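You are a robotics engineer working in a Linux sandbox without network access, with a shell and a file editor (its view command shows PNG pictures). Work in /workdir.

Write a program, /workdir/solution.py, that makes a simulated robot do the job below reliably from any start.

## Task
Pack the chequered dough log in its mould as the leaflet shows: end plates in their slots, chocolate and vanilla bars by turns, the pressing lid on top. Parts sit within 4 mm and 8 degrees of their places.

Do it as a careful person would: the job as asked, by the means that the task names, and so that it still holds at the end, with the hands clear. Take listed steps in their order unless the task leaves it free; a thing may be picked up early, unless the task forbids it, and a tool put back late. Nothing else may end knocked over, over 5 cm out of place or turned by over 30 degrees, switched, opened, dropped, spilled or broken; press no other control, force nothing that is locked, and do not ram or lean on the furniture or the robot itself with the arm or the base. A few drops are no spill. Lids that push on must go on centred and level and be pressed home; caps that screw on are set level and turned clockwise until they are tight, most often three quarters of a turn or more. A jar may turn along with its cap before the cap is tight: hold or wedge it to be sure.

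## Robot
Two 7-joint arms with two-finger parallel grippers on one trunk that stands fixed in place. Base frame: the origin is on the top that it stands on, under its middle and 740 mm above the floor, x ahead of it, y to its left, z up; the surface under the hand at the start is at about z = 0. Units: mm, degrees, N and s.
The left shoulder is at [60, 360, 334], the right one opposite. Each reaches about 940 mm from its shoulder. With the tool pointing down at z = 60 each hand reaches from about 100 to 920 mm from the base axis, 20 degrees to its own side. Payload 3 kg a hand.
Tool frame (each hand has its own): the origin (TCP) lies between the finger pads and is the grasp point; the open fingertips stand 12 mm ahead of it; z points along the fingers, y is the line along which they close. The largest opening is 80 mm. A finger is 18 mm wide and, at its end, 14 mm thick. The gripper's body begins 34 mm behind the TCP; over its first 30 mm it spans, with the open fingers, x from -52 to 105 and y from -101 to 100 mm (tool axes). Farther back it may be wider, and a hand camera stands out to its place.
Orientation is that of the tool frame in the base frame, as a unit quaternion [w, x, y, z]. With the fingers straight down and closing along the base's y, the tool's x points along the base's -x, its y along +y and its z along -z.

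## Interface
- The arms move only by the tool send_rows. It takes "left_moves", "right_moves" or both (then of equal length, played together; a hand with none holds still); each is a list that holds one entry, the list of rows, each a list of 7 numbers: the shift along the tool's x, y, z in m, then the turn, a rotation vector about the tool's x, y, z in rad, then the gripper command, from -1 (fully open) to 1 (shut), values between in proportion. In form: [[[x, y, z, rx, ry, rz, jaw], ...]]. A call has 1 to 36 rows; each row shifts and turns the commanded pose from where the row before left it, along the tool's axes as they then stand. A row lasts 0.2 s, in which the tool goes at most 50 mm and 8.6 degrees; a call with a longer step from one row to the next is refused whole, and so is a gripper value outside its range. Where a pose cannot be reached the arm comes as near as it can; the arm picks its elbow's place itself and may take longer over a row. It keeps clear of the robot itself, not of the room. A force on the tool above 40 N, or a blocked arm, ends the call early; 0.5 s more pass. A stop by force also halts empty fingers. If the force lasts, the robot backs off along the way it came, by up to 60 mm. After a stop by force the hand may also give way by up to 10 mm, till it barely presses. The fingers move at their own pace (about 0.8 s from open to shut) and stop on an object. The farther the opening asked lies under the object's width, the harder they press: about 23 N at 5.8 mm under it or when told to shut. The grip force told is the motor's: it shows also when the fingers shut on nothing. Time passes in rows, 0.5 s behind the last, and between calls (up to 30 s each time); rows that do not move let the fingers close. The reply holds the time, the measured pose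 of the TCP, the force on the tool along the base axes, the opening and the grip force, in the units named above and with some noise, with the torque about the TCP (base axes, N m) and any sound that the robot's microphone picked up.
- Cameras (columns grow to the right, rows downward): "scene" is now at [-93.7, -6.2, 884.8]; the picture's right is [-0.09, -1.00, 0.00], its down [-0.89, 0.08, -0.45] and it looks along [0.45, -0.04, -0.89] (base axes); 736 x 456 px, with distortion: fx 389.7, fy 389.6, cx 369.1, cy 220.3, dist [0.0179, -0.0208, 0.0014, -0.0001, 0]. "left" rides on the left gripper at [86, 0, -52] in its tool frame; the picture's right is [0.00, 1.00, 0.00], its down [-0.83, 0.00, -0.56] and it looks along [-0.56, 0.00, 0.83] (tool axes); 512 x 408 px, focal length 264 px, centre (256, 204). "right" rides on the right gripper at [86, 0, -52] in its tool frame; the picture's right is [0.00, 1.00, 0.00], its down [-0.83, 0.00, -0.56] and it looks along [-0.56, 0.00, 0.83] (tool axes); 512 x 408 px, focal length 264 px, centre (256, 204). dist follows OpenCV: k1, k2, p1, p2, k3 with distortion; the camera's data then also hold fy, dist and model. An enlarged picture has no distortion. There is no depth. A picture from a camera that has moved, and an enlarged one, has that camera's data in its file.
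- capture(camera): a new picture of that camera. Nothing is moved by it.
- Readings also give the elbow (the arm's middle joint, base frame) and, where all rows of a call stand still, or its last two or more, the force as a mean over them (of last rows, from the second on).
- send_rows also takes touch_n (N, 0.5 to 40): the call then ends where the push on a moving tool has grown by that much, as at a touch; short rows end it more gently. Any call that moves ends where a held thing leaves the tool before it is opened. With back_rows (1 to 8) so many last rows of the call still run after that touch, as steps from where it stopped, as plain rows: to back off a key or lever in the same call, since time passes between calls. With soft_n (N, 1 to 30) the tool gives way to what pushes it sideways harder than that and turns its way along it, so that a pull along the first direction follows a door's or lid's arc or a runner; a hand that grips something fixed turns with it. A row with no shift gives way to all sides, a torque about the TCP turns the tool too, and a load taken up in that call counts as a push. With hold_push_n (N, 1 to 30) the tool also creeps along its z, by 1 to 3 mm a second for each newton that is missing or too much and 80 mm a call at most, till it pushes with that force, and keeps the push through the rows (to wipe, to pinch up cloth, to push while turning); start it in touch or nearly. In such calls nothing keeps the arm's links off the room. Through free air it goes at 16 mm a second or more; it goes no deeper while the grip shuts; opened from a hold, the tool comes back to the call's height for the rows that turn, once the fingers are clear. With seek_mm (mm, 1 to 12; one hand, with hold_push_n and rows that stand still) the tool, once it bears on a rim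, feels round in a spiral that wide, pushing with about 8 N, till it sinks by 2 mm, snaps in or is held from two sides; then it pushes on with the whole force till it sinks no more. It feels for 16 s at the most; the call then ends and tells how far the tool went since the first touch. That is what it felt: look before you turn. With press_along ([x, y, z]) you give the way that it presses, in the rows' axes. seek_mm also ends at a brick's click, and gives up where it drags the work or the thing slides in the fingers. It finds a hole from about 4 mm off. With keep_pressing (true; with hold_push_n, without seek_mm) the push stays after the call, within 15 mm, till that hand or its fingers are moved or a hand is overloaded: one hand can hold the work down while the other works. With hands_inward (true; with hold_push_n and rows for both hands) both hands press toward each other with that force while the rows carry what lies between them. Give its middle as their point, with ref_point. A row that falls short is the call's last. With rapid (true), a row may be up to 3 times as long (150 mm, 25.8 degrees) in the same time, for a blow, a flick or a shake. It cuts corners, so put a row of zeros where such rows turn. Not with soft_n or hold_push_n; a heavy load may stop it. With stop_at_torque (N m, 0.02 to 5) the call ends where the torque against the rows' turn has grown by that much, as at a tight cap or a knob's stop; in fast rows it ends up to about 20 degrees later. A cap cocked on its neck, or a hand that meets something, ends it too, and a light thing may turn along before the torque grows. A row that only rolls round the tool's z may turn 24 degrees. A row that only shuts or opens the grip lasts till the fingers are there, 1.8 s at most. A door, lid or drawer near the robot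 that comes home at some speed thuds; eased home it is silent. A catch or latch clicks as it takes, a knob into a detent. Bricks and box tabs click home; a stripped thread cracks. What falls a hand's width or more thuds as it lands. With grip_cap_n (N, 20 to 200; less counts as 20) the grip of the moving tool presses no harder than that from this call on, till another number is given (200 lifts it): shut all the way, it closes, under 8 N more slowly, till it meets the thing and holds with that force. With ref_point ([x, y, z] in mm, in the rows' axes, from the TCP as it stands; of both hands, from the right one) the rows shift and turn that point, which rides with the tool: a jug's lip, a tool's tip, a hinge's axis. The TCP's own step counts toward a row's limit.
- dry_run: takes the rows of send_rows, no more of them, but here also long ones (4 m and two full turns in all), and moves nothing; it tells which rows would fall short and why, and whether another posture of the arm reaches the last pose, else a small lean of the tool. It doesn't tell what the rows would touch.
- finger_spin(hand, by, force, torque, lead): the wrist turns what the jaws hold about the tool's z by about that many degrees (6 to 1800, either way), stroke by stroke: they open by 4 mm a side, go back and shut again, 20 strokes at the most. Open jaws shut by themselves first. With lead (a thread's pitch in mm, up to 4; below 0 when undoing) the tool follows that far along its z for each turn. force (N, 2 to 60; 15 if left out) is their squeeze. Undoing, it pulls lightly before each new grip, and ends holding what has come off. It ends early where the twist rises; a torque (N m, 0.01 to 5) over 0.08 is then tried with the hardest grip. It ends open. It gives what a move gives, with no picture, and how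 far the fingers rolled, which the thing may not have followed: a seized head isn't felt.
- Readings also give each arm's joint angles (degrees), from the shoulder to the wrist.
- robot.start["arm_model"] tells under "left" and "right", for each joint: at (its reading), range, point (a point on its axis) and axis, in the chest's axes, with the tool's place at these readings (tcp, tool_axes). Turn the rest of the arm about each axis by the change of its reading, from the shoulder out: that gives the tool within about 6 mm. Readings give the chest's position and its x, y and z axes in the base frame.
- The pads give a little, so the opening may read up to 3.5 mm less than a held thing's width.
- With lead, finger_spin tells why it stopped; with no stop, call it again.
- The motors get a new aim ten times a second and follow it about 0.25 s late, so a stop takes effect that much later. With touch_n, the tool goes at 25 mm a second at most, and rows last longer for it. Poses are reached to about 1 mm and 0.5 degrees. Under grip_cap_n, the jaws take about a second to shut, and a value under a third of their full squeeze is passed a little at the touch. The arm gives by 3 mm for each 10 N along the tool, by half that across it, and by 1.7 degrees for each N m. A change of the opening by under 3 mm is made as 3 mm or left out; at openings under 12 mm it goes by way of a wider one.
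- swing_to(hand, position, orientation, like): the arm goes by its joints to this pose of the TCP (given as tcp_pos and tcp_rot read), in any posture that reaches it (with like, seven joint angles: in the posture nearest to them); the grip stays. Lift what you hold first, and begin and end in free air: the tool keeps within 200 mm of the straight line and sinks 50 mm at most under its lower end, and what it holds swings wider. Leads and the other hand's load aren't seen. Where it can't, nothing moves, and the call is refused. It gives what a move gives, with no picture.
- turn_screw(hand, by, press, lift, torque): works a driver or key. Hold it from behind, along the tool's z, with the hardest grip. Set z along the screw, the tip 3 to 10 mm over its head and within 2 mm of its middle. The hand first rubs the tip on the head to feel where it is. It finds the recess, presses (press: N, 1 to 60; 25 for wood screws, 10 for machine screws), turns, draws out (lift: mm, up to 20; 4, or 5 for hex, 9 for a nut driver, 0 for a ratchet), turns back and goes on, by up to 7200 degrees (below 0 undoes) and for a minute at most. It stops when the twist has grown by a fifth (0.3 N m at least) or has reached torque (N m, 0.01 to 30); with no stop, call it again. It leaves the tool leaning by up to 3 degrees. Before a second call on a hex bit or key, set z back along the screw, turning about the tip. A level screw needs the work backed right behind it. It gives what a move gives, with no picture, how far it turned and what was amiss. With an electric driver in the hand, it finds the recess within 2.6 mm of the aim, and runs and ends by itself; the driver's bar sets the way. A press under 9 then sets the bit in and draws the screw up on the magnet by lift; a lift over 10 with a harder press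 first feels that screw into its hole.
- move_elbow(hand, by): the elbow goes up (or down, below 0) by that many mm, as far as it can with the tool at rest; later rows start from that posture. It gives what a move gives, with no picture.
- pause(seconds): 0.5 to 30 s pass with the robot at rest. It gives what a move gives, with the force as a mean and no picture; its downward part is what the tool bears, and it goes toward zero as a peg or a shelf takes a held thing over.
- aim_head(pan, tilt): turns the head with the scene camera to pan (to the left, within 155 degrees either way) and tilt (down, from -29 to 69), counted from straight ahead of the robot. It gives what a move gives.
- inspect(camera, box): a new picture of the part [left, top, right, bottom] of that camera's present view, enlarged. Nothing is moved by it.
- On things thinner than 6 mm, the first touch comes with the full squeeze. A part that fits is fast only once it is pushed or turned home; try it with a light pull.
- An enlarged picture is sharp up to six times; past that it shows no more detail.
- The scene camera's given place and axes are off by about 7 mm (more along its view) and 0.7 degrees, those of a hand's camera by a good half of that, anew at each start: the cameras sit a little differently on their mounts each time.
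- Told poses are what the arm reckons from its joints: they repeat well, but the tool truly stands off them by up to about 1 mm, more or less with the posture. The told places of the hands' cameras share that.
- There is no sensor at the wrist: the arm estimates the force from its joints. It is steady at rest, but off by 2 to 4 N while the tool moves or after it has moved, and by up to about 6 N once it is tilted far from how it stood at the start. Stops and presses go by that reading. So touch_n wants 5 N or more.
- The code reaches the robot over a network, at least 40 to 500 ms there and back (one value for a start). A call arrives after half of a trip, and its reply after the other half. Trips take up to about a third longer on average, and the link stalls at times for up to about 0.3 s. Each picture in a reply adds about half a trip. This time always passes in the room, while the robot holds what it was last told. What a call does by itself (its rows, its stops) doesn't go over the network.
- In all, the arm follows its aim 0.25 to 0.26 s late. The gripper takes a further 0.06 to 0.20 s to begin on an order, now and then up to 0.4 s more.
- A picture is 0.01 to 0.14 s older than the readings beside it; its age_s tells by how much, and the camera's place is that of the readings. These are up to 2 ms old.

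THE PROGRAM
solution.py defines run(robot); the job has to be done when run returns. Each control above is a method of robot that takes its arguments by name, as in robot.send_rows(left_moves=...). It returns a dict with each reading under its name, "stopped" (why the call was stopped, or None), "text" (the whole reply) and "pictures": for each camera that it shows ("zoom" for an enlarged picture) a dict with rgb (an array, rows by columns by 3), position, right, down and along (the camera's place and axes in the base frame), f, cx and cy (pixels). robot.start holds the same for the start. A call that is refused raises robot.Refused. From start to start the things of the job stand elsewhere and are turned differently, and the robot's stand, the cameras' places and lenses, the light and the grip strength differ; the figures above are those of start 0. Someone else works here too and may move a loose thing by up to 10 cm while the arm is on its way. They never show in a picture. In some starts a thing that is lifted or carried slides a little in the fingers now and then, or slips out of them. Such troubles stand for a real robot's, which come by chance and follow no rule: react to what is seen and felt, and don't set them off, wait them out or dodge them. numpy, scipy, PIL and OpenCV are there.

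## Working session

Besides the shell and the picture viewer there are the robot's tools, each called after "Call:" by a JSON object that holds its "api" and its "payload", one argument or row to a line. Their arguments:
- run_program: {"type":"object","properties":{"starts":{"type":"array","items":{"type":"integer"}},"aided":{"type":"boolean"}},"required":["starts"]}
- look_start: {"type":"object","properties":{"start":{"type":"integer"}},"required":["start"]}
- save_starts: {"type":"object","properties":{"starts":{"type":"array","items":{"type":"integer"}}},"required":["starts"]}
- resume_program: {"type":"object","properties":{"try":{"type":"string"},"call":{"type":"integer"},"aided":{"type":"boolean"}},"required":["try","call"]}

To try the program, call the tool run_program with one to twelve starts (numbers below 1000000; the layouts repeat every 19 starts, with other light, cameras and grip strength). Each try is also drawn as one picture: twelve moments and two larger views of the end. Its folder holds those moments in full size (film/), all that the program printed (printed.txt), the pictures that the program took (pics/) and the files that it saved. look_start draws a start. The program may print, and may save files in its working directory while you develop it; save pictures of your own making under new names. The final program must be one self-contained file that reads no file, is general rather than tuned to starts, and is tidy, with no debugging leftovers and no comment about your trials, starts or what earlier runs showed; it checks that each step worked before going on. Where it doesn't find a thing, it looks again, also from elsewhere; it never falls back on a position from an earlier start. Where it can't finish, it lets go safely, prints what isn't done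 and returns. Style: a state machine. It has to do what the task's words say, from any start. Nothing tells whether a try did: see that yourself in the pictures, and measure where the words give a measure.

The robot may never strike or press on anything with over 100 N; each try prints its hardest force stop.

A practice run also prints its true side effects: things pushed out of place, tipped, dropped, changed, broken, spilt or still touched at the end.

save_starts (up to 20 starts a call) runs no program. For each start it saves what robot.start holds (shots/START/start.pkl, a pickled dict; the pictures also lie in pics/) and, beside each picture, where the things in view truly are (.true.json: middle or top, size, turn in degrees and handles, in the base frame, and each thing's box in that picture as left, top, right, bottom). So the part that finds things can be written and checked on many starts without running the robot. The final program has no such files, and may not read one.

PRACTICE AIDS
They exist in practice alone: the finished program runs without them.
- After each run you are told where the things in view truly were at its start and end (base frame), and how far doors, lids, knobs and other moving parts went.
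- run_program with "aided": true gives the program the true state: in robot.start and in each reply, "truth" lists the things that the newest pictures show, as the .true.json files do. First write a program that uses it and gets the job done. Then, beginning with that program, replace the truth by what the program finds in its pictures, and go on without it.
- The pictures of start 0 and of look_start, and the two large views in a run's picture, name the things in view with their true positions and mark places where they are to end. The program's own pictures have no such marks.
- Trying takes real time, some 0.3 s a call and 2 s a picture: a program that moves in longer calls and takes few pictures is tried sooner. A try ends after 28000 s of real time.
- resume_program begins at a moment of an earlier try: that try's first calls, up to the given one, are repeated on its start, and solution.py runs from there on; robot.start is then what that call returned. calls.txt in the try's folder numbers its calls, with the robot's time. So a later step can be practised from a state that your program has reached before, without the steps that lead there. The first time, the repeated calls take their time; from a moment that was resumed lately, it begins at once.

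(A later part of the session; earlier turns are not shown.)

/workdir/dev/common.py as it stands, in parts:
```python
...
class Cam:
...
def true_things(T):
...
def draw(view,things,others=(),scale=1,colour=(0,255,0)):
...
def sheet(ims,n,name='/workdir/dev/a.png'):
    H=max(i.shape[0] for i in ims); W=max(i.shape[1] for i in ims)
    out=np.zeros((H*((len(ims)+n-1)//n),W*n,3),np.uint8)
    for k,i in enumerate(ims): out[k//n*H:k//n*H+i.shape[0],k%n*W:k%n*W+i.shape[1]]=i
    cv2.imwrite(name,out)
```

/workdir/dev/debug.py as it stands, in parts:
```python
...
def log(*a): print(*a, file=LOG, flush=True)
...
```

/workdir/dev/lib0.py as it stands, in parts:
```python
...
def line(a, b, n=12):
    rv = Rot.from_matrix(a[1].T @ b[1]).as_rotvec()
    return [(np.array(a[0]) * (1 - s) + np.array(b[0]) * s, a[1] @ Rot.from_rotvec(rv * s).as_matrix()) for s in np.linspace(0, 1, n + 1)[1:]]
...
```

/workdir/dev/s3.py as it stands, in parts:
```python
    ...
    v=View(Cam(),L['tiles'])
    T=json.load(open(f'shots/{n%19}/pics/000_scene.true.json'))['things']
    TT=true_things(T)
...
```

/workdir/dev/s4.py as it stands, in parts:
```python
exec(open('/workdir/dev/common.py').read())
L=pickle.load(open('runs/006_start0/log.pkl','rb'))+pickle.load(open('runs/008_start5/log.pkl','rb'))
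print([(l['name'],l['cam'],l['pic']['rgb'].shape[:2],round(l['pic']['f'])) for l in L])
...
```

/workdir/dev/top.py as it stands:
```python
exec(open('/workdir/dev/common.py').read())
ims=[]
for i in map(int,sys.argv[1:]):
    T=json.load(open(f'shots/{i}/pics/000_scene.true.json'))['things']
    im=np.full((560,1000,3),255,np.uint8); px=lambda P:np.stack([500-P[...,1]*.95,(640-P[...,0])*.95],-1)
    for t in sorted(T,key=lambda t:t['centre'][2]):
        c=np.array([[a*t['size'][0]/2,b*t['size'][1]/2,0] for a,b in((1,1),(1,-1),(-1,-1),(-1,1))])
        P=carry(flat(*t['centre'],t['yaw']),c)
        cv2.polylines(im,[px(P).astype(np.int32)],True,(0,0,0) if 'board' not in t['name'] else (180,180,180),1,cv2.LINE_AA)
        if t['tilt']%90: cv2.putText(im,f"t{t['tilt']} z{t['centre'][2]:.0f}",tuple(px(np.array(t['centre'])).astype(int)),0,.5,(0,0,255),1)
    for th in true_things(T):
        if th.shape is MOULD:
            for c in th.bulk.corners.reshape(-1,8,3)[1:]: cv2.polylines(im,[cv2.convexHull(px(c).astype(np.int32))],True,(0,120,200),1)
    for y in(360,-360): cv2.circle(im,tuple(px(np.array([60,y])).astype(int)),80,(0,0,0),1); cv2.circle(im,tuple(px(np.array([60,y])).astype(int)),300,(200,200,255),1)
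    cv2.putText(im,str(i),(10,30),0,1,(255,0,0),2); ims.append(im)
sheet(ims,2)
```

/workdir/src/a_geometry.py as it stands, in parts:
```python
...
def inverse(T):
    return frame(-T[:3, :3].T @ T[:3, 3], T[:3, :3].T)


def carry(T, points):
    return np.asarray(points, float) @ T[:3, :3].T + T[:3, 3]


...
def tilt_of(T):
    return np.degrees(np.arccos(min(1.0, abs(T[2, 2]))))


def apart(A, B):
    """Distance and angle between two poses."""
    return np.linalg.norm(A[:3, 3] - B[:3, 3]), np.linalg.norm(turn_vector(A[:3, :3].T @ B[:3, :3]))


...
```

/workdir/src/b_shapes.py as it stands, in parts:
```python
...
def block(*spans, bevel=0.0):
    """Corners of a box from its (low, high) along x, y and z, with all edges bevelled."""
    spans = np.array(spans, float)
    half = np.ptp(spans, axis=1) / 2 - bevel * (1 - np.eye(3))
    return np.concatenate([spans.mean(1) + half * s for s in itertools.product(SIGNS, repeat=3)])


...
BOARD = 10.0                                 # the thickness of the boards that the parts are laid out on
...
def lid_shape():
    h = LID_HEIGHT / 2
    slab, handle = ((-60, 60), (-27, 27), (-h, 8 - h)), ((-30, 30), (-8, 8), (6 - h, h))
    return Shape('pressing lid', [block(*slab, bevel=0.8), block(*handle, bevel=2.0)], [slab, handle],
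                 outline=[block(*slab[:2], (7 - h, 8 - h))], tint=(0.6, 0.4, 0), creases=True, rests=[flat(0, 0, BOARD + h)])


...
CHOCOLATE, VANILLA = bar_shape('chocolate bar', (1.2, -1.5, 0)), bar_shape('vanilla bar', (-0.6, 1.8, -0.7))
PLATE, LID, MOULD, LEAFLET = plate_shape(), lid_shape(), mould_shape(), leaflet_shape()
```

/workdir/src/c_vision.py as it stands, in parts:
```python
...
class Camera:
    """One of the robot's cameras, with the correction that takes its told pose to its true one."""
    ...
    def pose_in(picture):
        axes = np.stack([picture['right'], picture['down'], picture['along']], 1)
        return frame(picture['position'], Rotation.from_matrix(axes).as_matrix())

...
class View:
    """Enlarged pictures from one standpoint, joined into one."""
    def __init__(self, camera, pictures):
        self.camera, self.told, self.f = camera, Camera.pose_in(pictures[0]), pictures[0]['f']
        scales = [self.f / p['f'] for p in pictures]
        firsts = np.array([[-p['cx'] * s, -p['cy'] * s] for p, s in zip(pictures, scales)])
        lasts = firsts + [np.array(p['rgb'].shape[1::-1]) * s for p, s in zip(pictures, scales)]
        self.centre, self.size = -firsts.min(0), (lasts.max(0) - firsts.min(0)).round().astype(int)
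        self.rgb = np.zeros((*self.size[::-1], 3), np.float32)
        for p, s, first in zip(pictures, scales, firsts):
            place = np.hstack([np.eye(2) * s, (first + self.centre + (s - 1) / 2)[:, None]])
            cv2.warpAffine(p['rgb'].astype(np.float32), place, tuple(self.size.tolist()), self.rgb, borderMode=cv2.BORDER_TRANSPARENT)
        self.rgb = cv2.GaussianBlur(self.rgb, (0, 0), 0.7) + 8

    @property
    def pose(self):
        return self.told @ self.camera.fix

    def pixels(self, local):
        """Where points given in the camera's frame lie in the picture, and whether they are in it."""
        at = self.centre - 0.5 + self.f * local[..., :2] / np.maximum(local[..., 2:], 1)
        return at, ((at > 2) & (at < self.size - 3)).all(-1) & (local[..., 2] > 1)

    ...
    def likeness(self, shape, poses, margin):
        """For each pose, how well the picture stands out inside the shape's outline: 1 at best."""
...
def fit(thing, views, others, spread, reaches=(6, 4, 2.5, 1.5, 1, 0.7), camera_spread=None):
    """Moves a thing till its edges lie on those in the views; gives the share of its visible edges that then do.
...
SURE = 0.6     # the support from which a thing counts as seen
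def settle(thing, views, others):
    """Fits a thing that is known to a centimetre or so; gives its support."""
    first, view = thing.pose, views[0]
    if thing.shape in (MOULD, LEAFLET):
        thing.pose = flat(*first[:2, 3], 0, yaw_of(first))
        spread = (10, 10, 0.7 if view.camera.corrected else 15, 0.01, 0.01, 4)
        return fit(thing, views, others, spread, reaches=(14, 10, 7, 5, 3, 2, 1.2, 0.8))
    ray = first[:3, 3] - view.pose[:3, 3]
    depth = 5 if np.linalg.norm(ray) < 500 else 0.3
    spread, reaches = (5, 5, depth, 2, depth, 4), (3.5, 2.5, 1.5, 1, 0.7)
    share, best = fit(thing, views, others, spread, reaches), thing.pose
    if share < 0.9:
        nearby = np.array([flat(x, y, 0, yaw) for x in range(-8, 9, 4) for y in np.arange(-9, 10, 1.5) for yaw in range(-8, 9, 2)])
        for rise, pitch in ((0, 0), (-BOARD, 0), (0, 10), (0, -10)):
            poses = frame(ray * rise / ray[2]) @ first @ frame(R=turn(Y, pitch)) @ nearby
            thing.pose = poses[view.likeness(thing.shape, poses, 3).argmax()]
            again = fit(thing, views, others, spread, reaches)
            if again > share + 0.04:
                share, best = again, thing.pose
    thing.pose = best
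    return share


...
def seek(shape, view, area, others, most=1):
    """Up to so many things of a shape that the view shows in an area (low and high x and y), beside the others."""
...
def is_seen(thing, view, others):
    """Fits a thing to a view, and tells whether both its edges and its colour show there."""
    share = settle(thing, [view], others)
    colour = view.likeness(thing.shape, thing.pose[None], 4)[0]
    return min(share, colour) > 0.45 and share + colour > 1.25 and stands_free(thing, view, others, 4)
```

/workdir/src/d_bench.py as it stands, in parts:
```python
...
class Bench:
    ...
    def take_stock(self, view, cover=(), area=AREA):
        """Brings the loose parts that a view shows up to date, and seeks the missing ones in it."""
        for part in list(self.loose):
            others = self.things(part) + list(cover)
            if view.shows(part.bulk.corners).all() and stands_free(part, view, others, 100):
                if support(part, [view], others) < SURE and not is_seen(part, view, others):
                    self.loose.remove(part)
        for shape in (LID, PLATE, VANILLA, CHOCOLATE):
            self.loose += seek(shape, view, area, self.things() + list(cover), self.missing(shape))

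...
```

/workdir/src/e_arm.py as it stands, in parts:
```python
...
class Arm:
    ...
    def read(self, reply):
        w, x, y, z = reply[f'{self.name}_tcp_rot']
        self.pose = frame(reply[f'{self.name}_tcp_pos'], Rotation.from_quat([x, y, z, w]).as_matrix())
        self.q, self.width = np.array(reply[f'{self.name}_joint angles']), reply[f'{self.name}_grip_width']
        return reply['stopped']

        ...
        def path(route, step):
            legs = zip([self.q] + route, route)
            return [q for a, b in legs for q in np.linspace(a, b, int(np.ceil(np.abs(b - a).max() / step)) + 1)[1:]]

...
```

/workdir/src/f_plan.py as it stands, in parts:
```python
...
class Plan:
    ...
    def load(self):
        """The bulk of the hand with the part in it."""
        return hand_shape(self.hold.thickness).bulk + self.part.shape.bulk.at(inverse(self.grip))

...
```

View /workdir/start0/pics/000_scene.png

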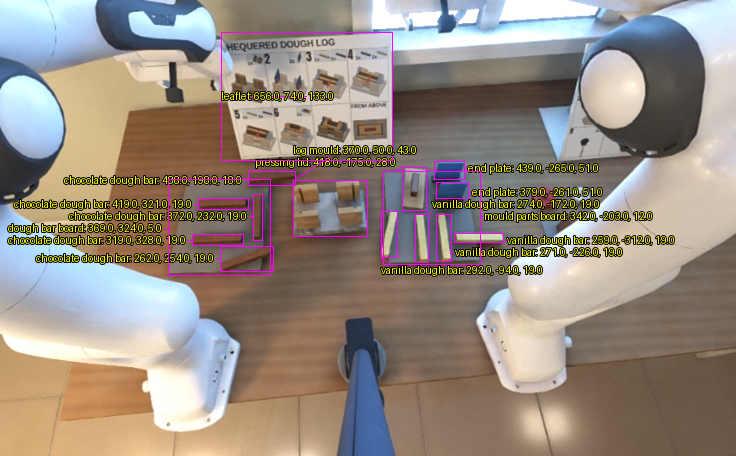

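```bash
cd /workdir && python - <<'E'
import json
for i in range(19):
    T=json.load(open(f'shots/{i}/pics/000_scene.true.json'))['things']
    print(i,[(t['name'][:11],t['centre'],t['size'],t['yaw']) for t in T if 'board' in t['name']], sorted(set(t['name'] for t in T)-{'chocolate dough bar','vanilla dough bar','end plate','pressing lid','log mould','leaflet','dough bar board','mould parts board'}))
E
python dev/top.py 2 7 10 15 16 4
```

```text
0 [('dough bar b', [369.0, 324.0, 5.0], [220.0, 260.0, 10.0], -94.0), ('mould parts', [342.0, -203.0, 12.0], [220.0, 260.0, 24.0], -94.0)] []
1 [('mould parts', [374.0, -316.0, 12.0], [220.0, 260.0, 24.0], -93.0), ('dough bar b', [353.0, 217.0, 5.0], [220.0, 260.0, 10.0], -95.0)] []
2 [('mould parts', [360.0, -304.0, 12.0], [220.0, 260.0, 24.0], -87.0), ('dough bar b', [353.0, 249.0, 5.0], [220.0, 260.0, 10.0], -84.0)] []
3 [('mould parts', [376.0, -411.0, 12.0], [220.0, 260.0, 24.0], -89.0), ('dough bar b', [346.0, 136.0, 5.0], [220.0, 260.0, 10.0], -97.0)] []
4 [('mould parts', [353.0, -195.0, 12.0], [220.0, 260.0, 24.0], -84.0), ('dough bar b', [350.0, 306.0, 5.0], [220.0, 260.0, 10.0], -89.0)] []
5 [('mould parts', [366.0, -202.0, 12.0], [220.0, 260.0, 24.0], -81.0), ('dough bar b', [358.0, 310.0, 5.0], [220.0, 260.0, 10.0], -84.0)] []
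6 [('dough bar b', [358.0, 248.0, 5.0], [220.0, 260.0, 10.0], -84.0), ('mould parts', [355.0, -319.0, 12.0], [220.0, 260.0, 24.0], -84.0)] []
7 [('dough bar b', [367.0, 391.0, 5.0], [220.0, 260.0, 10.0], -93.0), ('mould parts', [370.0, -156.0, 12.0], [220.0, 260.0, 24.0], -88.0)] []
8 [('mould parts', [358.0, -304.0, 12.0], [220.0, 260.0, 24.0], -98.0)] ['barrel cap']
9 [('dough bar b', [311.0, 277.0, 5.0], [220.0, 260.0, 10.0], -92.0), ('mould parts', [303.0, -217.0, 12.0], [220.0, 260.0, 24.0], -87.0)] []
10 [('mould parts', [366.0, -219.0, 12.0], [220.0, 260.0, 24.0], -85.0), ('dough bar b', [360.0, 320.0, 5.0], [220.0, 260.0, 10.0], -92.0)] []
11 [('mould parts', [360.0, -310.0, 12.0], [220.0, 260.0, 24.0], -101.0), ('dough bar b', [369.0, 198.0, 5.0], [220.0, 260.0, 10.0], -94.0)] []
12 [('mould parts', [360.0, -310.0, 12.0], [220.0, 260.0, 24.0], -90.0)] []
13 [('dough bar b', [364.0, 358.0, 5.0], [220.0, 260.0, 10.0], -86.0), ('mould parts', [373.0, -220.0, 12.0], [220.0, 260.0, 24.0], -94.0)] []
14 [('mould parts', [360.0, -310.0, 12.0], [220.0, 260.0, 24.0], -90.0), ('dough bar b', [362.0, 191.0, 5.0], [220.0, 260.0, 10.0], -96.0)] []
15 [('dough bar b', [308.0, 369.0, 5.0], [220.0, 260.0, 10.0], -86.0)] []
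16 [('mould parts', [370.0, -268.0, 12.0], [220.0, 260.0, 24.0], -96.0), ('dough bar b', [359.0, 251.0, 5.0], [220.0, 260.0, 10.0], -98.0)] []
17 [('mould parts', [360.0, -210.0, 12.0], [220.0, 260.0, 24.0], -90.0), ('dough bar b', [368.0, 327.0, 5.0], [220.0, 260.0, 10.0], -93.0)] []
18 [('dough bar b', [362.0, 192.0, 5.0], [220.0, 260.0, 10.0], -86.0), ('mould parts', [358.0, -325.0, 12.0], [220.0, 260.0, 24.0], -77.0)] []
```

View /workdir/dev/a.png

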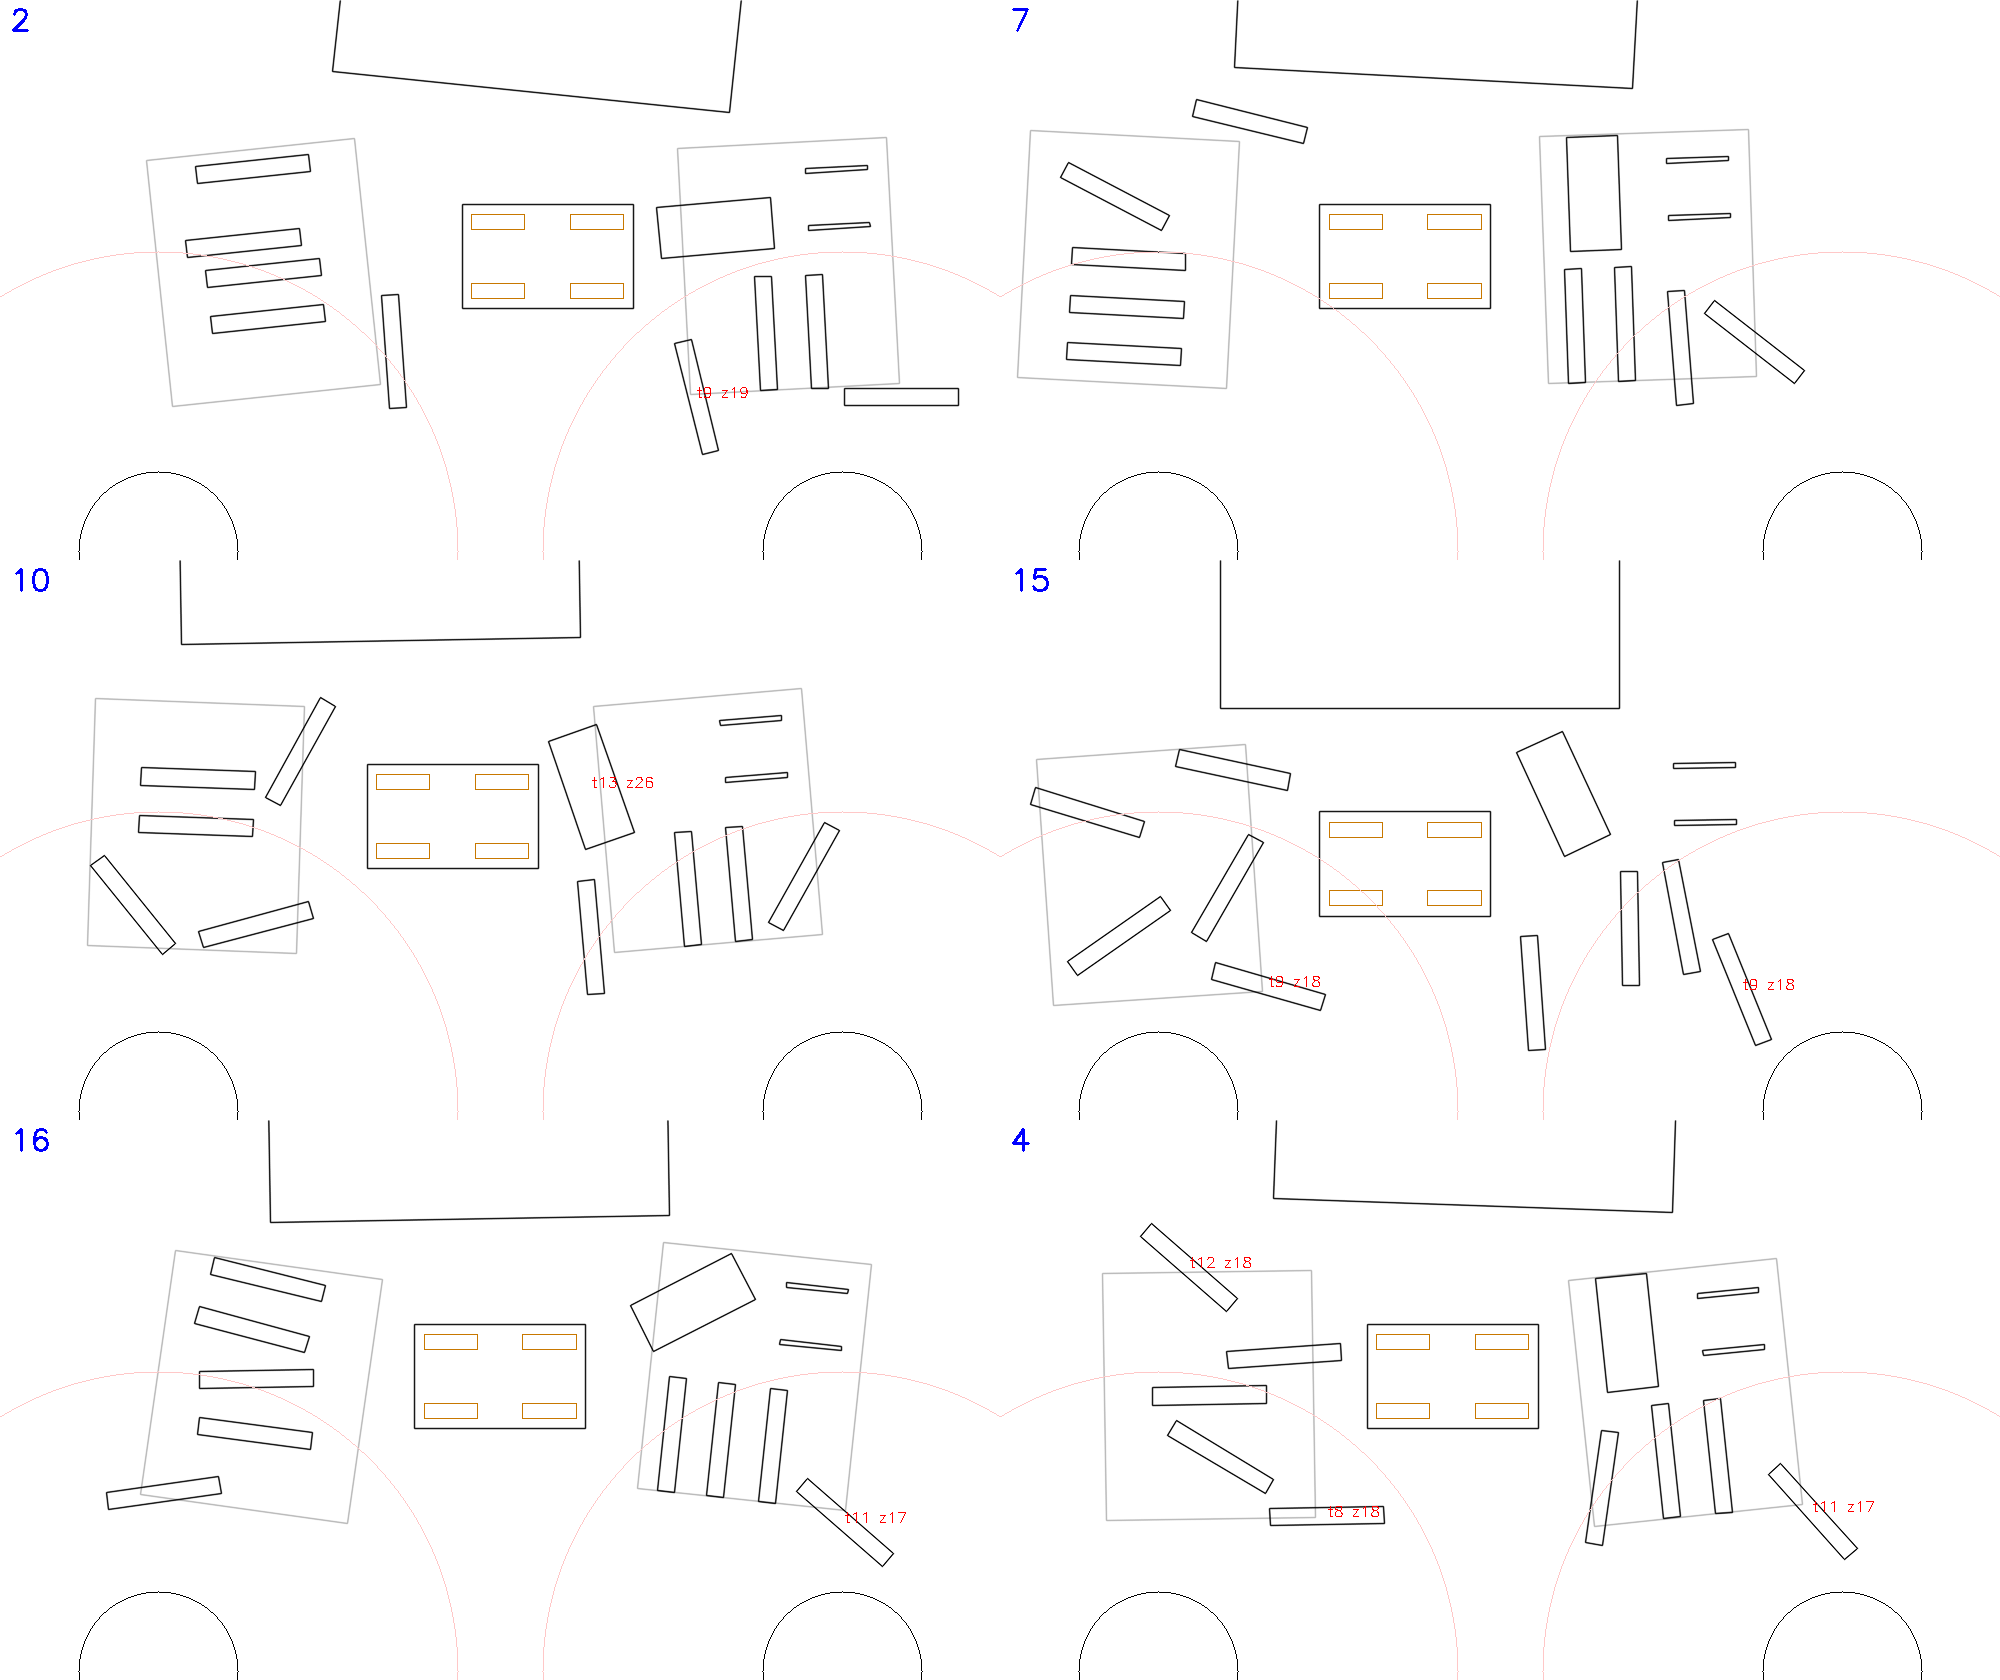

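```bash
cd /workdir && ls runs/017*/ | head -50; ls runs/017*/pics | head -20; grep -n -E "swing|!!|^[a-z]" runs/017*/log.txt | cut -c1-150 | tail -50; tail -12 runs/017*/calls.txt | cut -c1-330
```

```text
calls.txt
film
film.png
fits.pkl
log.txt
pics
printed.txt
solution.py
v009.jpg
v014.jpg
v025.jpg
v037.jpg
v044.jpg
v051.jpg
v054.jpg
v060.jpg
v064.jpg
v080.jpg
v087.jpg
v097.jpg
v106.jpg
v111.jpg
v117.jpg
v120.jpg
v126.jpg
v130.jpg
v143.jpg
v152.jpg
v159.jpg
v167.jpg
v176.jpg
v183.jpg
v193.jpg
v202.jpg
v209.jpg
v218.jpg
v225.jpg
v233.jpg
v242.jpg
v249.jpg
v259.jpg
v268.jpg
v275.jpg
v283.jpg
v290.jpg
v298.jpg
v307.jpg
v314.jpg
v324.jpg
v333.jpg
000_left.json
000_left.png
000_right.json
000_right.png
000_scene.json
000_scene.png
006_scene.json
006_scene.png
007_zoom.json
007_zoom.png
008_zoom.json
008_zoom.png
009_zoom.json
009_zoom.png
010_zoom.json
010_zoom.png
017_zoom.json
017_zoom.png
019_zoom.json
019_zoom.png
210:   #198 swing right [ 66. -79. -45. 159. -44.  94.  51.] off 4.1
214:choose #202 t=351 cpu=66 end plate 2
216:approach #202 t=351 cpu=66 end plate 2
217:   #206 swing left [ 68.  54.   8.  44.  -4.  83. -10.] off 2.1
225:search #209 t=368 cpu=67 end plate 2
226:  !! Refused('it found no way there; nothing moved')
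227:recover #209 t=368 cpu=67 end plate 2
229:search #210 t=372 cpu=67 end plate 2
245:   #221 swing right [ -2. -42.  27. 154.  20.  67. 101.] off 0.3
251:choose #225 t=394 cpu=76 end plate 2
253:approach #225 t=394 cpu=77 end plate 2
254:   #230 swing right [-101.   75.  110.  145.  -44.   99.   53.] off 2.1
262:search #233 t=414 cpu=78 end plate 2
277:   #245 swing right [ -2. -42.  27. 154.  20.  67. 101.] off 0.2
284:   #255 swing left [ -2. -42.  27. 154.  20.  67. 101.] off 0.2
289:   #264 swing right [ 66. -79. -45. 159. -44.  94.  51.] off 4.0
293:choose #268 t=472 cpu=90 end plate 2
295:approach #268 t=472 cpu=90 end plate 2
296:   #272 swing left [ 67.  53.   9.  46.  -5.  82. -10.] off 2.8
303:search #275 t=488 cpu=91 end plate 2
319:   #286 swing right [ -2. -42.  27. 154.  20.  67. 101.] off 0.1
326:choose #290 t=514 cpu=100 end plate 2
328:approach #290 t=514 cpu=100 end plate 2
329:   #295 swing right [-100.   78.  110.  145.  -45.  101.   54.] off 2.5
337:search #298 t=533 cpu=102 end plate 2
352:   #310 swing right [ -2. -42.  27. 154.  20.  67. 101.] off 0.1
359:   #320 swing left [ -2. -42.  27. 154.  20.  67. 101.] off 0.2
364:   #329 swing right [ 66. -79. -45. 159. -44.  94.  51.] off 4.1
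368:choose #333 t=590 cpu=114 end plate 2
370:approach #333 t=590 cpu=114 end plate 2
371:   #337 swing left [ 68.  53.   8.  46.  -4.  82. -10.] off 2.8
379:search #340 t=607 cpu=115 end plate 2
395:   #351 swing right [ -2. -42.  27. 154.  20.  67. 101.] off 0.3
402:choose #355 t=632 cpu=125 end plate 2
404:approach #355 t=632 cpu=125 end plate 2
405:   #360 swing right [-101.   73.  110.  146.  -43.   98.   53.] off 2.0
413:search #363 t=652 cpu=126 end plate 2
428:   #375 swing right [ -2. -42.  27. 154.  20.  67. 101.] off 0.2
431:choose #379 t=677 cpu=132 end plate 2
433:approach #379 t=677 cpu=132 end plate 2
434:   #385 swing right [-102.   72.  109.  145.  -43.   96.   59.] off 2.2
442:search #388 t=698 cpu=133 end plate 2
457:   #400 swing right [ -2. -42.  27. 154.  20.  67. 101.] off 0.2
464:choose #404 t=724 cpu=142 end plate 2
466:approach #404 t=724 cpu=143 end plate 2
467:   #410 swing left [ 46.  68.  63.  35. -44. 100.  73.] off 5.3
477:search #413 t=745 cpu=145 end plate 2
492:   #425 swing right [ -2. -42.  27. 154.  20.  67. 101.] off 0.1
496:choose #429 t=771 cpu=152 end plate 2
497:finish #429 t=771 cpu=152 end plate 2
421 758.1 s inspect
422 758.8 s inspect
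423 766.8 s swing_to
424 768.7 s swing_to
425 770.7 s swing_to
426 771.1 s inspect
427 771.7 s inspect
428 772.4 s inspect
429 773.0 s inspect
430 776.2 s swing_to
431 778.2 s swing_to
432 780.1 s swing_to
```

```bash
cd /workdir && cat runs/017*/pics/007_zoom.json | cut -c1-600; ls runs/017*/pics | wc -l; ls runs/017*/pics | tail -4; head -45 runs/017*/log.txt | cut -c1-190
```

```text
{"position": [-91.8, 0.1, 887.1], "right": [0.0011, -1.0, 0.0], "down": [-0.8827, -0.001, -0.4699], "along": [0.4699, 0.0005, -0.8827], "f": 816.6, "cx": 704.5, "cy": 441.8, "age_s": 0.022}
346
472_zoom.json
472_zoom.png
473_zoom.json
473_zoom.png
get_bearings #0 t=0 cpu=1 None
   v9 settle mould 0.91 at [370.7  52.2  -5.4] moved [ 2.2 -0.7 -5.4 -0.  -0.   0.1]  
   v9 settle leaflet 0.54 at [556.9  28.1  -3.5] moved [ 4.1 -4.9 -3.5  0.   0.   1.5]  
   #12 swing right [-47. -23.  98. 131.  31.  50. 111.] off 1.3
   #13 r to [370.7  52.2 220. ] off [ 0.  -0.3 -1.3] [ 0.3 -0.1 -0.1] F [-1.4, -0.6, 1.2] w 80.1 0.0
   #15 r to [370.7  52.2 160. ] off [-0.6 -0.   0.7] [-0.2  0.3  0.6] F [-0.4, -1.5, 0.0] w 80.1 0.0
   #17 r to [370.7  52.2 170. ] off [-0.4  0.1  0.5] [ 0.3 -0.  -0.1] F [-0.5, -0.4, 0.2] w 80.1 0.1
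   v14 settle mould 0.63 at [370.8  49.6  -1. ] moved [-2.6 -0.1  4.4  0.   0.  -0.1] err [ 0.8 -0.4 -1. ] 0.0 tilt 0.0/0 
   v14 correct_camera mould 0.92 at [370.2  50.1   0. ] moved [ 0.5  0.6  0.  -0.   0.   0.2] err [0.2 0.1 0. ] 0.2 tilt 0.0/0 [ 0.2 -1.5 -1.9 -0.5  0.1 -0.1]
   #23 swing left [-11. -16.  57. 146.  19.  44. -49.] off 2.4
   #24 l to [370.2  50.1 220. ] off [-0.3  0.   0.2] [-0.   0.2 -0.3] F [0.9, 0.8, 0.6] w 80.1 0.1
   #26 l to [370.2  50.1 160. ] off [-0.1  0.3 -0.2] [ 0.  -0.2  0.1] F [-0.3, -0.1, 0.9] w 80.1 0.0
   #28 l to [370.2  50.1 170. ] off [ 0.4 -0.4 -1.2] [-0.3  0.2  0. ] F [-1.5, 1.7, -0.6] w 80.1 0.1
   v25 settle mould 0.42 at [370.1  48.9   3.7] moved [-1.2  0.1  3.7 -0.  -0.  -0.5] err [ 0.1 -1.1  3.7] -0.3 tilt 0.0/0 
   v25 correct_camera mould 0.92 at [370.7  49.2  -0. ] moved [ 0.3 -0.7  0.  -0.   0.   0.1] err [ 0.7 -0.8 -0. ] -0.2 tilt 0.0/0 [ 0.6 -1.   5.9  0.  -0.   0. ]
   v9 correct_camera mould 0.92 at [370.7  49.2  -0. ] moved [-0.  0. -0. -0. -0.  0.] err [ 0.7 -0.8 -0. ] -0.2 tilt 0.0/0 [-1.1 -2.9 -4.7 -0.   0.2  0.2]
   v9 settle leaflet 0.66 at [552.7  27.6   0.5] moved [ 0.6 -4.3  4.  -0.  -0.  -2.1]  
   v9 settle pressing lid 0.36 at [444.6 642.1  28. ] moved [ 0.6 -0.9 -0.   1.7  0.1 -0. ] err [ 28.6 776.1  -0. ] -6.0 tilt 1.7/0 
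   v9 settle end plate 0.90 at [ 401.2 -249.    51. ] moved [ 0.9 -1.3 -0.  -2.7  0.2 -0.4] err [ 3.2 -3.  -0. ] -0.4 tilt 2.8/0 
   v9 settle end plate 0.92 at [ 461.4 -243.2   51. ] moved [-3.3 -1.1 -0.  -3.9  0.2 -0.6] err [ 3.4 -3.2 -0. ] -0.6 tilt 3.9/0 
   v9 settle vanilla bar 1.00 at [ 253.2 -107.4   19. ] moved [-0.5  1.3 -0.   2.5 -0.   3.6] err [ 0.2 -0.4 -0. ] -0.4 tilt 2.5/0 
   v9 settle vanilla bar 0.92 at [ 285.8 -229.6   19. ] moved [-1.9  2.6 -0.  -0.6  0.  -2.7] err [-0.2 -0.6 -0. ] -0.7 tilt 0.6/0 
   v9 settle vanilla bar 0.92 at [ 280.8 -175.8   19. ] moved [-0.2  0.2 -0.  -0.1  0.  -2.7] err [-0.2 -0.8 -0. ] -0.7 tilt 0.1/0 
   v9 settle vanilla bar 0.94 at [ 230.3 -332.3    9. ] moved [  2.6  -5.2 -10.    2.3  -0.   -2.3] err [ 2.3 -3.3 -8. ] -4.3 tilt 2.3/11 
   v9 settle chocolate bar 1.00 at [351.2 305.1  19. ] moved [-1.9 -0.3  0.   1.  -0.   2.9] err [ 1.2 -0.9  0. ] -0.1 tilt 1.0/0 
   v9 settle chocolate bar 0.92 at [392.7 225.9  19. ] moved [-4.   0.7  0.   0.7 -0.  -2.4] err [ 0.7 -1.1  0. ] -0.4 tilt 0.7/0 
   v9 settle chocolate bar 1.00 at [286.8 293.1  19. ] moved [-0.6  1.1  0.  -0.1 -0.   3.1] err [ 1.8 -0.9  0. ] 0.1 tilt 0.1/0 
   v9 settle chocolate bar 0.75 at [485.6 324.1  19.4] moved [-1.8 -3.8  0.4  2.6  9.9 -0.1] err [ 0.6 -2.9  1.4] -0.9 tilt 10.2/12 
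   v9 settle chocolate bar 0.82 at [224.3 182.2  19. ] moved [ 2.2 -6.   0.   0.1 -0.   7. ] err [1.3 0.2 1. ] -4.0 tilt 0.1/8 
search #29 t=54 cpu=21 None
   v37 settle pressing lid 0.34 at [444.5 642.1  28. ] moved [ 0.5 -0.9 -0.   1.1  0.1  0. ] err [ 28.5 776.1  -0. ] -6.0 tilt 1.1/0 
   v37 settle pressing lid 0.15 at [ 207.  -455.7   28. ] moved [-0.1  3.1 -0.   0.3 -0.   0.3] err [-209.  -321.7   -0. ] -85.7 tilt 0.3/0 
   #40 swing right [ -2. -42.  27. 154.  20.  67. 101.] off 0.2
   v44 settle end plate 0.91 at [ 399.5 -248.7   47.9] moved [ 0.5  1.8 -3.   2.9  0.1  0.1] err [ 1.5 -2.7 -3.1] -0.3 tilt 0.3/0 
   v44 settle end plate 0.94 at [ 461.8 -244.5   38. ] moved [ -1.2   0.7 -13.    0.6   4.   -0.5] err [  3.8  -4.5 -13. ] -1.4 tilt 5.3/0 
   v44 settle vanilla bar 1.00 at [ 228.9 -329.6   18.2] moved [ 0.6  3.4  9.   6.  -6.2  4.6] err [ 0.9 -0.6  1.2] -0.3 tilt 10.4/11 
   v44 settle pressing lid 0.82 at [ 415.5 -134.9   29.8] moved [-2.2 -3.6  1.8  1.2 -0.7 -4.2] err [-0.5 -0.9  1.8] -0.2 tilt 1.4/0 
choose #44 t=88 cpu=28 None
   plan ('right', array([ 461.8, -244.5,   38. ]), array([ 0.,  0., 33.,  0.,  0.,  0.]), 15, 0)
approach #44 t=88 cpu=28 end plate 1
   #48 swing right [  6. -27.  16. 158.   3.  47. -76.] off 1.0
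   #49 r to [ 408.  -233.6  258. ] off [ 0.   0.  -0.2] [-0.   0.   0.2] F [-0.4, -0.5, 0.2] w 0.0 27.8
   #50 r to [ 408.  -233.6  257.8] off [ 0.   0.  -0.1] [0. 0. 0.] F [-0.3, -0.5, 0.2] w 15.0 0.0
   v51 settle end plate 0.92 at [ 459.8 -240.    41. ] moved [ 4.3  1.4  3.4  0.4 -8.2  1.6] err [  1.8  -0.  -10. ] 0.7 tilt 4.9/0 
   dry every row is in reach
```

View /workdir/runs/017_start4/v009.jpg

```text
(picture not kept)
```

```bash
cd /workdir && python - <<'E'
import re
def sub(f,a,b,n=1):
    s=open(f).read(); assert s.count(a)>=1,(f,a); open(f,'w').write(s.replace(a,b) if n==0 else s.replace(a,b,n))
sub('src/c_vision.py','''        self.rgb = np.zeros((*self.size[::-1], 3), np.float32)
        for p, s, first in zip(pictures, scales, firsts):
            place = np.hstack([np.eye(2) * s, (first + self.centre + (s - 1) / 2)[:, None]])
            cv2.warpAffine(p['rgb'].astype(np.float32), place, tuple(self.size.tolist()), self.rgb, borderMode=cv2.BORDER_TRANSPARENT)
        self.rgb = cv2.GaussianBlur(self.rgb, (0, 0), 0.7) + 8
''','''        rgb = np.zeros((*self.size[::-1], 3), np.float32)
        for p, s, first in zip(pictures, scales, firsts):
            place = np.hstack([np.eye(2) * s, (first + self.centre + (s - 1) / 2)[:, None]])
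            tile = cv2.warpAffine(np.float32(p['rgb']) + 1, place, tuple(self.size.tolist()), borderValue=(-1e6,) * 3)
            shared = (tile[..., 0] > 0) & (rgb[..., 0] > 0)
            gain = np.median(rgb[shared] / tile[shared], axis=0) if shared.any() else 1
            rgb = np.where(tile > 0, tile * gain, rgb)
        self.rgb = cv2.GaussianBlur(rgb, (0, 0), 0.7) + 8
''')
sub('src/b_shapes.py',"outline=[block(*slab[:2], (7 - h, 8 - h))], tint=(0.6, 0.4, 0), creases=True","outline=[block(*slab[:2], (7 - h, 8 - h)), block(*handle[:2], (8 - h, h))], creases=True")
E
cat >> dev/common.py <<'E'
def load_pic(run,n):
    f=glob.glob(f'{run}/pics/{n:03d}_zoom.json')[0]; p=json.load(open(f)); p['rgb']=cv2.imread(f[:-4]+'png')[:,:,::-1]; return p
def load_view(run,ns,fix=np.eye(4)):
    c=Cam(); c.fix=fix; return View(c,[load_pic(run,n) for n in ns])
E
cat > dev/s2.py <<'E'
exec(open('/workdir/dev/common.py').read())
_settle=settle; ims=[]
def crop(v,t,o,txt):
    im=draw(v,[t],o,scale=2); a=v.pixels(carry(inverse(v.pose),t.pose[:3,3]))[0]*2
    im=cv2.getRectSubPix(im,(380,380),(float(a[0]),float(a[1])))
    return cv2.putText(im,txt,(5,20),0,.6,(0,255,255),2)
def settle(t,v,o):
    s=_settle(t,v,o); d=min(apart(t.pose,q.pose)[0] for q in TT if q.shape is t.shape); c=v[0].likeness(t.shape,t.pose[None],4)[0]; out.append(f'{s:.2f}/{c:.2f}/{d:.0f}')
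    if (d<20)!=(s>SURE) or (d<20 and s<.8): ims.append(crop(v[0],t,o,f'{n} {t.shape.name[:4]} {s:.2f} z{t.pose[2,3]:.0f} t{tilt_of(t.pose):.0f}'))
    return s
for run in sys.argv[1:]:
    n=int(run.rstrip('/').split('start')[1])
    if os.path.exists(run+'/log.pkl'): v=View(Cam(),pickle.load(open(run+'/log.pkl','rb'))['tiles'])
    else: v=load_view(run,sorted(int(os.path.basename(f)[:-10]) for f in glob.glob(run+'/pics/*_zoom.json'))[:4])
    T=json.load(open(f'shots/{n%19}/pics/000_scene.true.json'))['things']
    TT=true_things(T); known=[]; line=[]
    for sh,area,cnt in((MOULD,[[220,-350],[560,350]],1),(LEAFLET,[[400,-450],[700,450]],1),(LID,[[120,-650],[650,650]],1),(PLATE,[[120,-650],[650,650]],2),(VANILLA,[[120,-650],[650,650]],4),(CHOCOLATE,[[120,-650],[650,650]],5)):
        t0=time.time(); out=[]; f=seek(sh,v,np.array(area),known,cnt)
        line+=[f'|{sh.name[:4]} {len(f)}',*out]
        if sh is MOULD:
            f=[t for t in TT if t.shape is MOULD]; fit(f[0],[v],[],[.001]*6,reaches=(14,10,6,4,2.5,1.5,1,.7),camera_spread=[5,5,7,.6,.6,.6]); v.camera.corrected=True
        known+=f
    print(n,*line)
if ims: sheet(ims[:15],5)
E
python dev/s2.py runs/016* runs/017*
```

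```text
38 |moul 1 0.89/0.79/10 |leaf 1 0.89/0.70/0 |pres 1 0.55/0.73/149 |end  2 0.90/0.85/1 0.91/0.75/0 |vani 3 0.92/0.94/6 0.90/0.89/7 0.95/0.89/1 1.00/0.85/1 0.61/0.53/740 0.35/0.41/151 0.32/0.46/75 0.94/0.47/427 0.17/0.21/195 0.76/0.53/144 0.50/0.57/509 0.46/0.41/147 |choc 5 1.00/0.97/0 1.00/0.96/0 1.00/0.93/1 0.95/0.91/1 0.93/0.74/1
39 |moul 1 0.88/0.76/19 |leaf 1 0.88/0.73/1 |pres 1 0.45/0.75/150 0.69/0.87/1 |end  2 0.80/0.95/16 0.90/0.83/1 |vani 4 0.98/0.88/0 0.99/0.83/0 0.90/0.88/2 0.78/0.59/7 |choc 4 1.00/0.96/0 1.00/0.96/1 1.00/0.91/0 1.00/0.82/0 0.54/0.65/2 0.43/0.56/363 0.44/0.47/255 0.49/0.43/503 0.43/0.42/443 0.25/0.32/848 0.46/0.48/119 0.18/0.46/850 0.36/0.45/174
41 |moul 1 0.86/0.78/9 |leaf 1 0.26/0.49/143 0.85/0.72/0 |pres 1 0.51/0.70/150 0.78/0.86/2 |end  2 0.91/0.80/1 0.95/0.80/1 |vani 2 0.91/0.90/2 1.00/0.80/0 0.61/0.42/6 |choc 5 1.00/0.95/1 1.00/0.97/0 1.00/0.95/0 0.96/0.84/1 0.88/0.61/11
4 |moul 1 0.91/0.77/6 |leaf 1 0.65/0.84/1 |pres 1 0.53/0.76/149 |end  2 0.92/0.88/15 0.92/0.92/4 |vani 2 0.91/0.81/2 0.92/0.85/0 1.00/0.92/0 |choc 5 1.00/0.93/1 1.00/0.90/0 0.91/0.92/1 0.72/0.79/2 0.82/0.60/1
```

```bash
cd /workdir && cat > dev/ed.py <<'E'
def sub(f,a,b):
    f='/workdir/'+f; s=open(f).read(); assert s.count(a)==1,(f,s.count(a),a); open(f,'w').write(s.replace(a,b))
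E
python - <<'E'
exec(open('dev/ed.py').read())
sub('src/c_vision.py',"return min(share, colour) > 0.45 and share + colour > 1.25 and","return min(share, colour) > 0.56 and share + colour > 1.35 and")
sub('src/d_bench.py',"for shape in (LID, PLATE, VANILLA, CHOCOLATE):","for shape in (PLATE, VANILLA, CHOCOLATE, LID):")
sub('dev/s2.py',"(LID,[[120,-650],[650,650]],1),","")
sub('dev/s2.py',"(CHOCOLATE,[[120,-650],[650,650]],5)","(CHOCOLATE,[[120,-650],[650,650]],5),(LID,[[120,-650],[650,650]],1)")
sub('src/c_vision.py',"""    spread, reaches = (5, 5, depth, 2, depth, 4), (3.5, 2.5, 1.5, 1, 0.7)
""","""    upright = thing.shape is PLATE and tilt_of(first) < 10
    spread, reaches = (5, 5, 0.2, 0.5, 0.2, 4) if upright else (5, 5, depth, 2, depth, 4), (3.5, 2.5, 1.5, 1, 0.7)
""")
sub('src/c_vision.py',"for rise, pitch in ((0, 0), (-BOARD, 0), (0, 10), (0, -10)):","for rise, pitch in ((0, 0), (-BOARD, 0), (0, 10), (0, -10))[:1 if upright else 4]:")
E
python dev/s2.py runs/016* runs/017*
```

```text
38 |moul 1 0.89/0.79/10 |leaf 1 0.89/0.70/0 |end  2 0.89/0.84/1 0.91/0.75/0 |vani 4 0.91/0.94/6 0.90/0.89/7 0.97/0.90/1 1.00/0.85/1 |choc 5 1.00/0.97/0 1.00/0.96/0 1.00/0.93/1 0.95/0.91/1 0.93/0.74/1 |pres 1 0.54/0.74/152 0.80/0.81/1
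39 |moul 1 0.88/0.76/19 |leaf 1 0.88/0.73/1 |end  2 0.70/0.77/8 0.93/0.83/1 |vani 4 0.98/0.88/0 0.99/0.83/0 0.90/0.88/2 0.78/0.59/7 |choc 4 1.00/0.96/0 1.00/0.96/1 1.00/0.91/0 1.00/0.82/0 0.54/0.65/2 0.43/0.56/363 0.44/0.47/255 0.49/0.43/503 0.43/0.42/443 0.25/0.32/848 0.46/0.48/119 0.18/0.46/850 0.36/0.45/174 |pres 1 0.69/0.87/1
41 |moul 1 0.86/0.78/9 |leaf 1 0.26/0.49/143 0.85/0.72/0 |end  2 0.83/0.77/1 0.94/0.80/1 |vani 2 0.91/0.90/2 1.00/0.80/0 0.61/0.42/6 |choc 5 1.00/0.95/1 1.00/0.97/0 1.00/0.95/0 0.96/0.84/1 0.88/0.61/11 |pres 1 0.40/0.70/150 0.78/0.86/2
4 |moul 1 0.91/0.77/6 |leaf 1 0.65/0.84/1 |end  2 0.89/0.82/2 0.79/0.75/1 |vani 4 0.91/0.75/0 0.91/0.81/2 0.92/0.85/0 1.00/0.92/0 |choc 5 1.00/0.93/1 1.00/0.90/0 0.91/0.92/1 0.72/0.79/2 0.82/0.60/1 |pres 1 0.74/0.85/1
```

```bash
cd /workdir && cat > dev/rect.py <<'E'
exec(open('/workdir/dev/common.py').read())
ims=[]
for i in range(19):
    p=pickle.load(open(f'shots/{i}/start.pkl','rb'))['pictures']['scene']; T=inverse(Camera.pose_in(p))
    u,v=np.meshgrid(np.arange(500),np.arange(250)); P=np.stack([850-v*3.6,900-u*3.6,0*u],-1)
    L=carry(T,P); m=(L[...,:2]/L[...,2:]*p['f']+[p['cx'],p['cy']]).astype('f4')
    im=cv2.remap(np.ascontiguousarray(p['rgb'][:,:,::-1]),m,None,cv2.INTER_LINEAR)
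    for y in(-500,500): cv2.line(im,(int((900-y)/3.6),0),(int((900-y)/3.6),250),(0,255,255),1)
    ims.append(cv2.putText(im,str(i),(5,20),0,.7,(0,0,255),2))
sheet(ims,4)
E
python dev/rect.py
```

```text
(no output)
```

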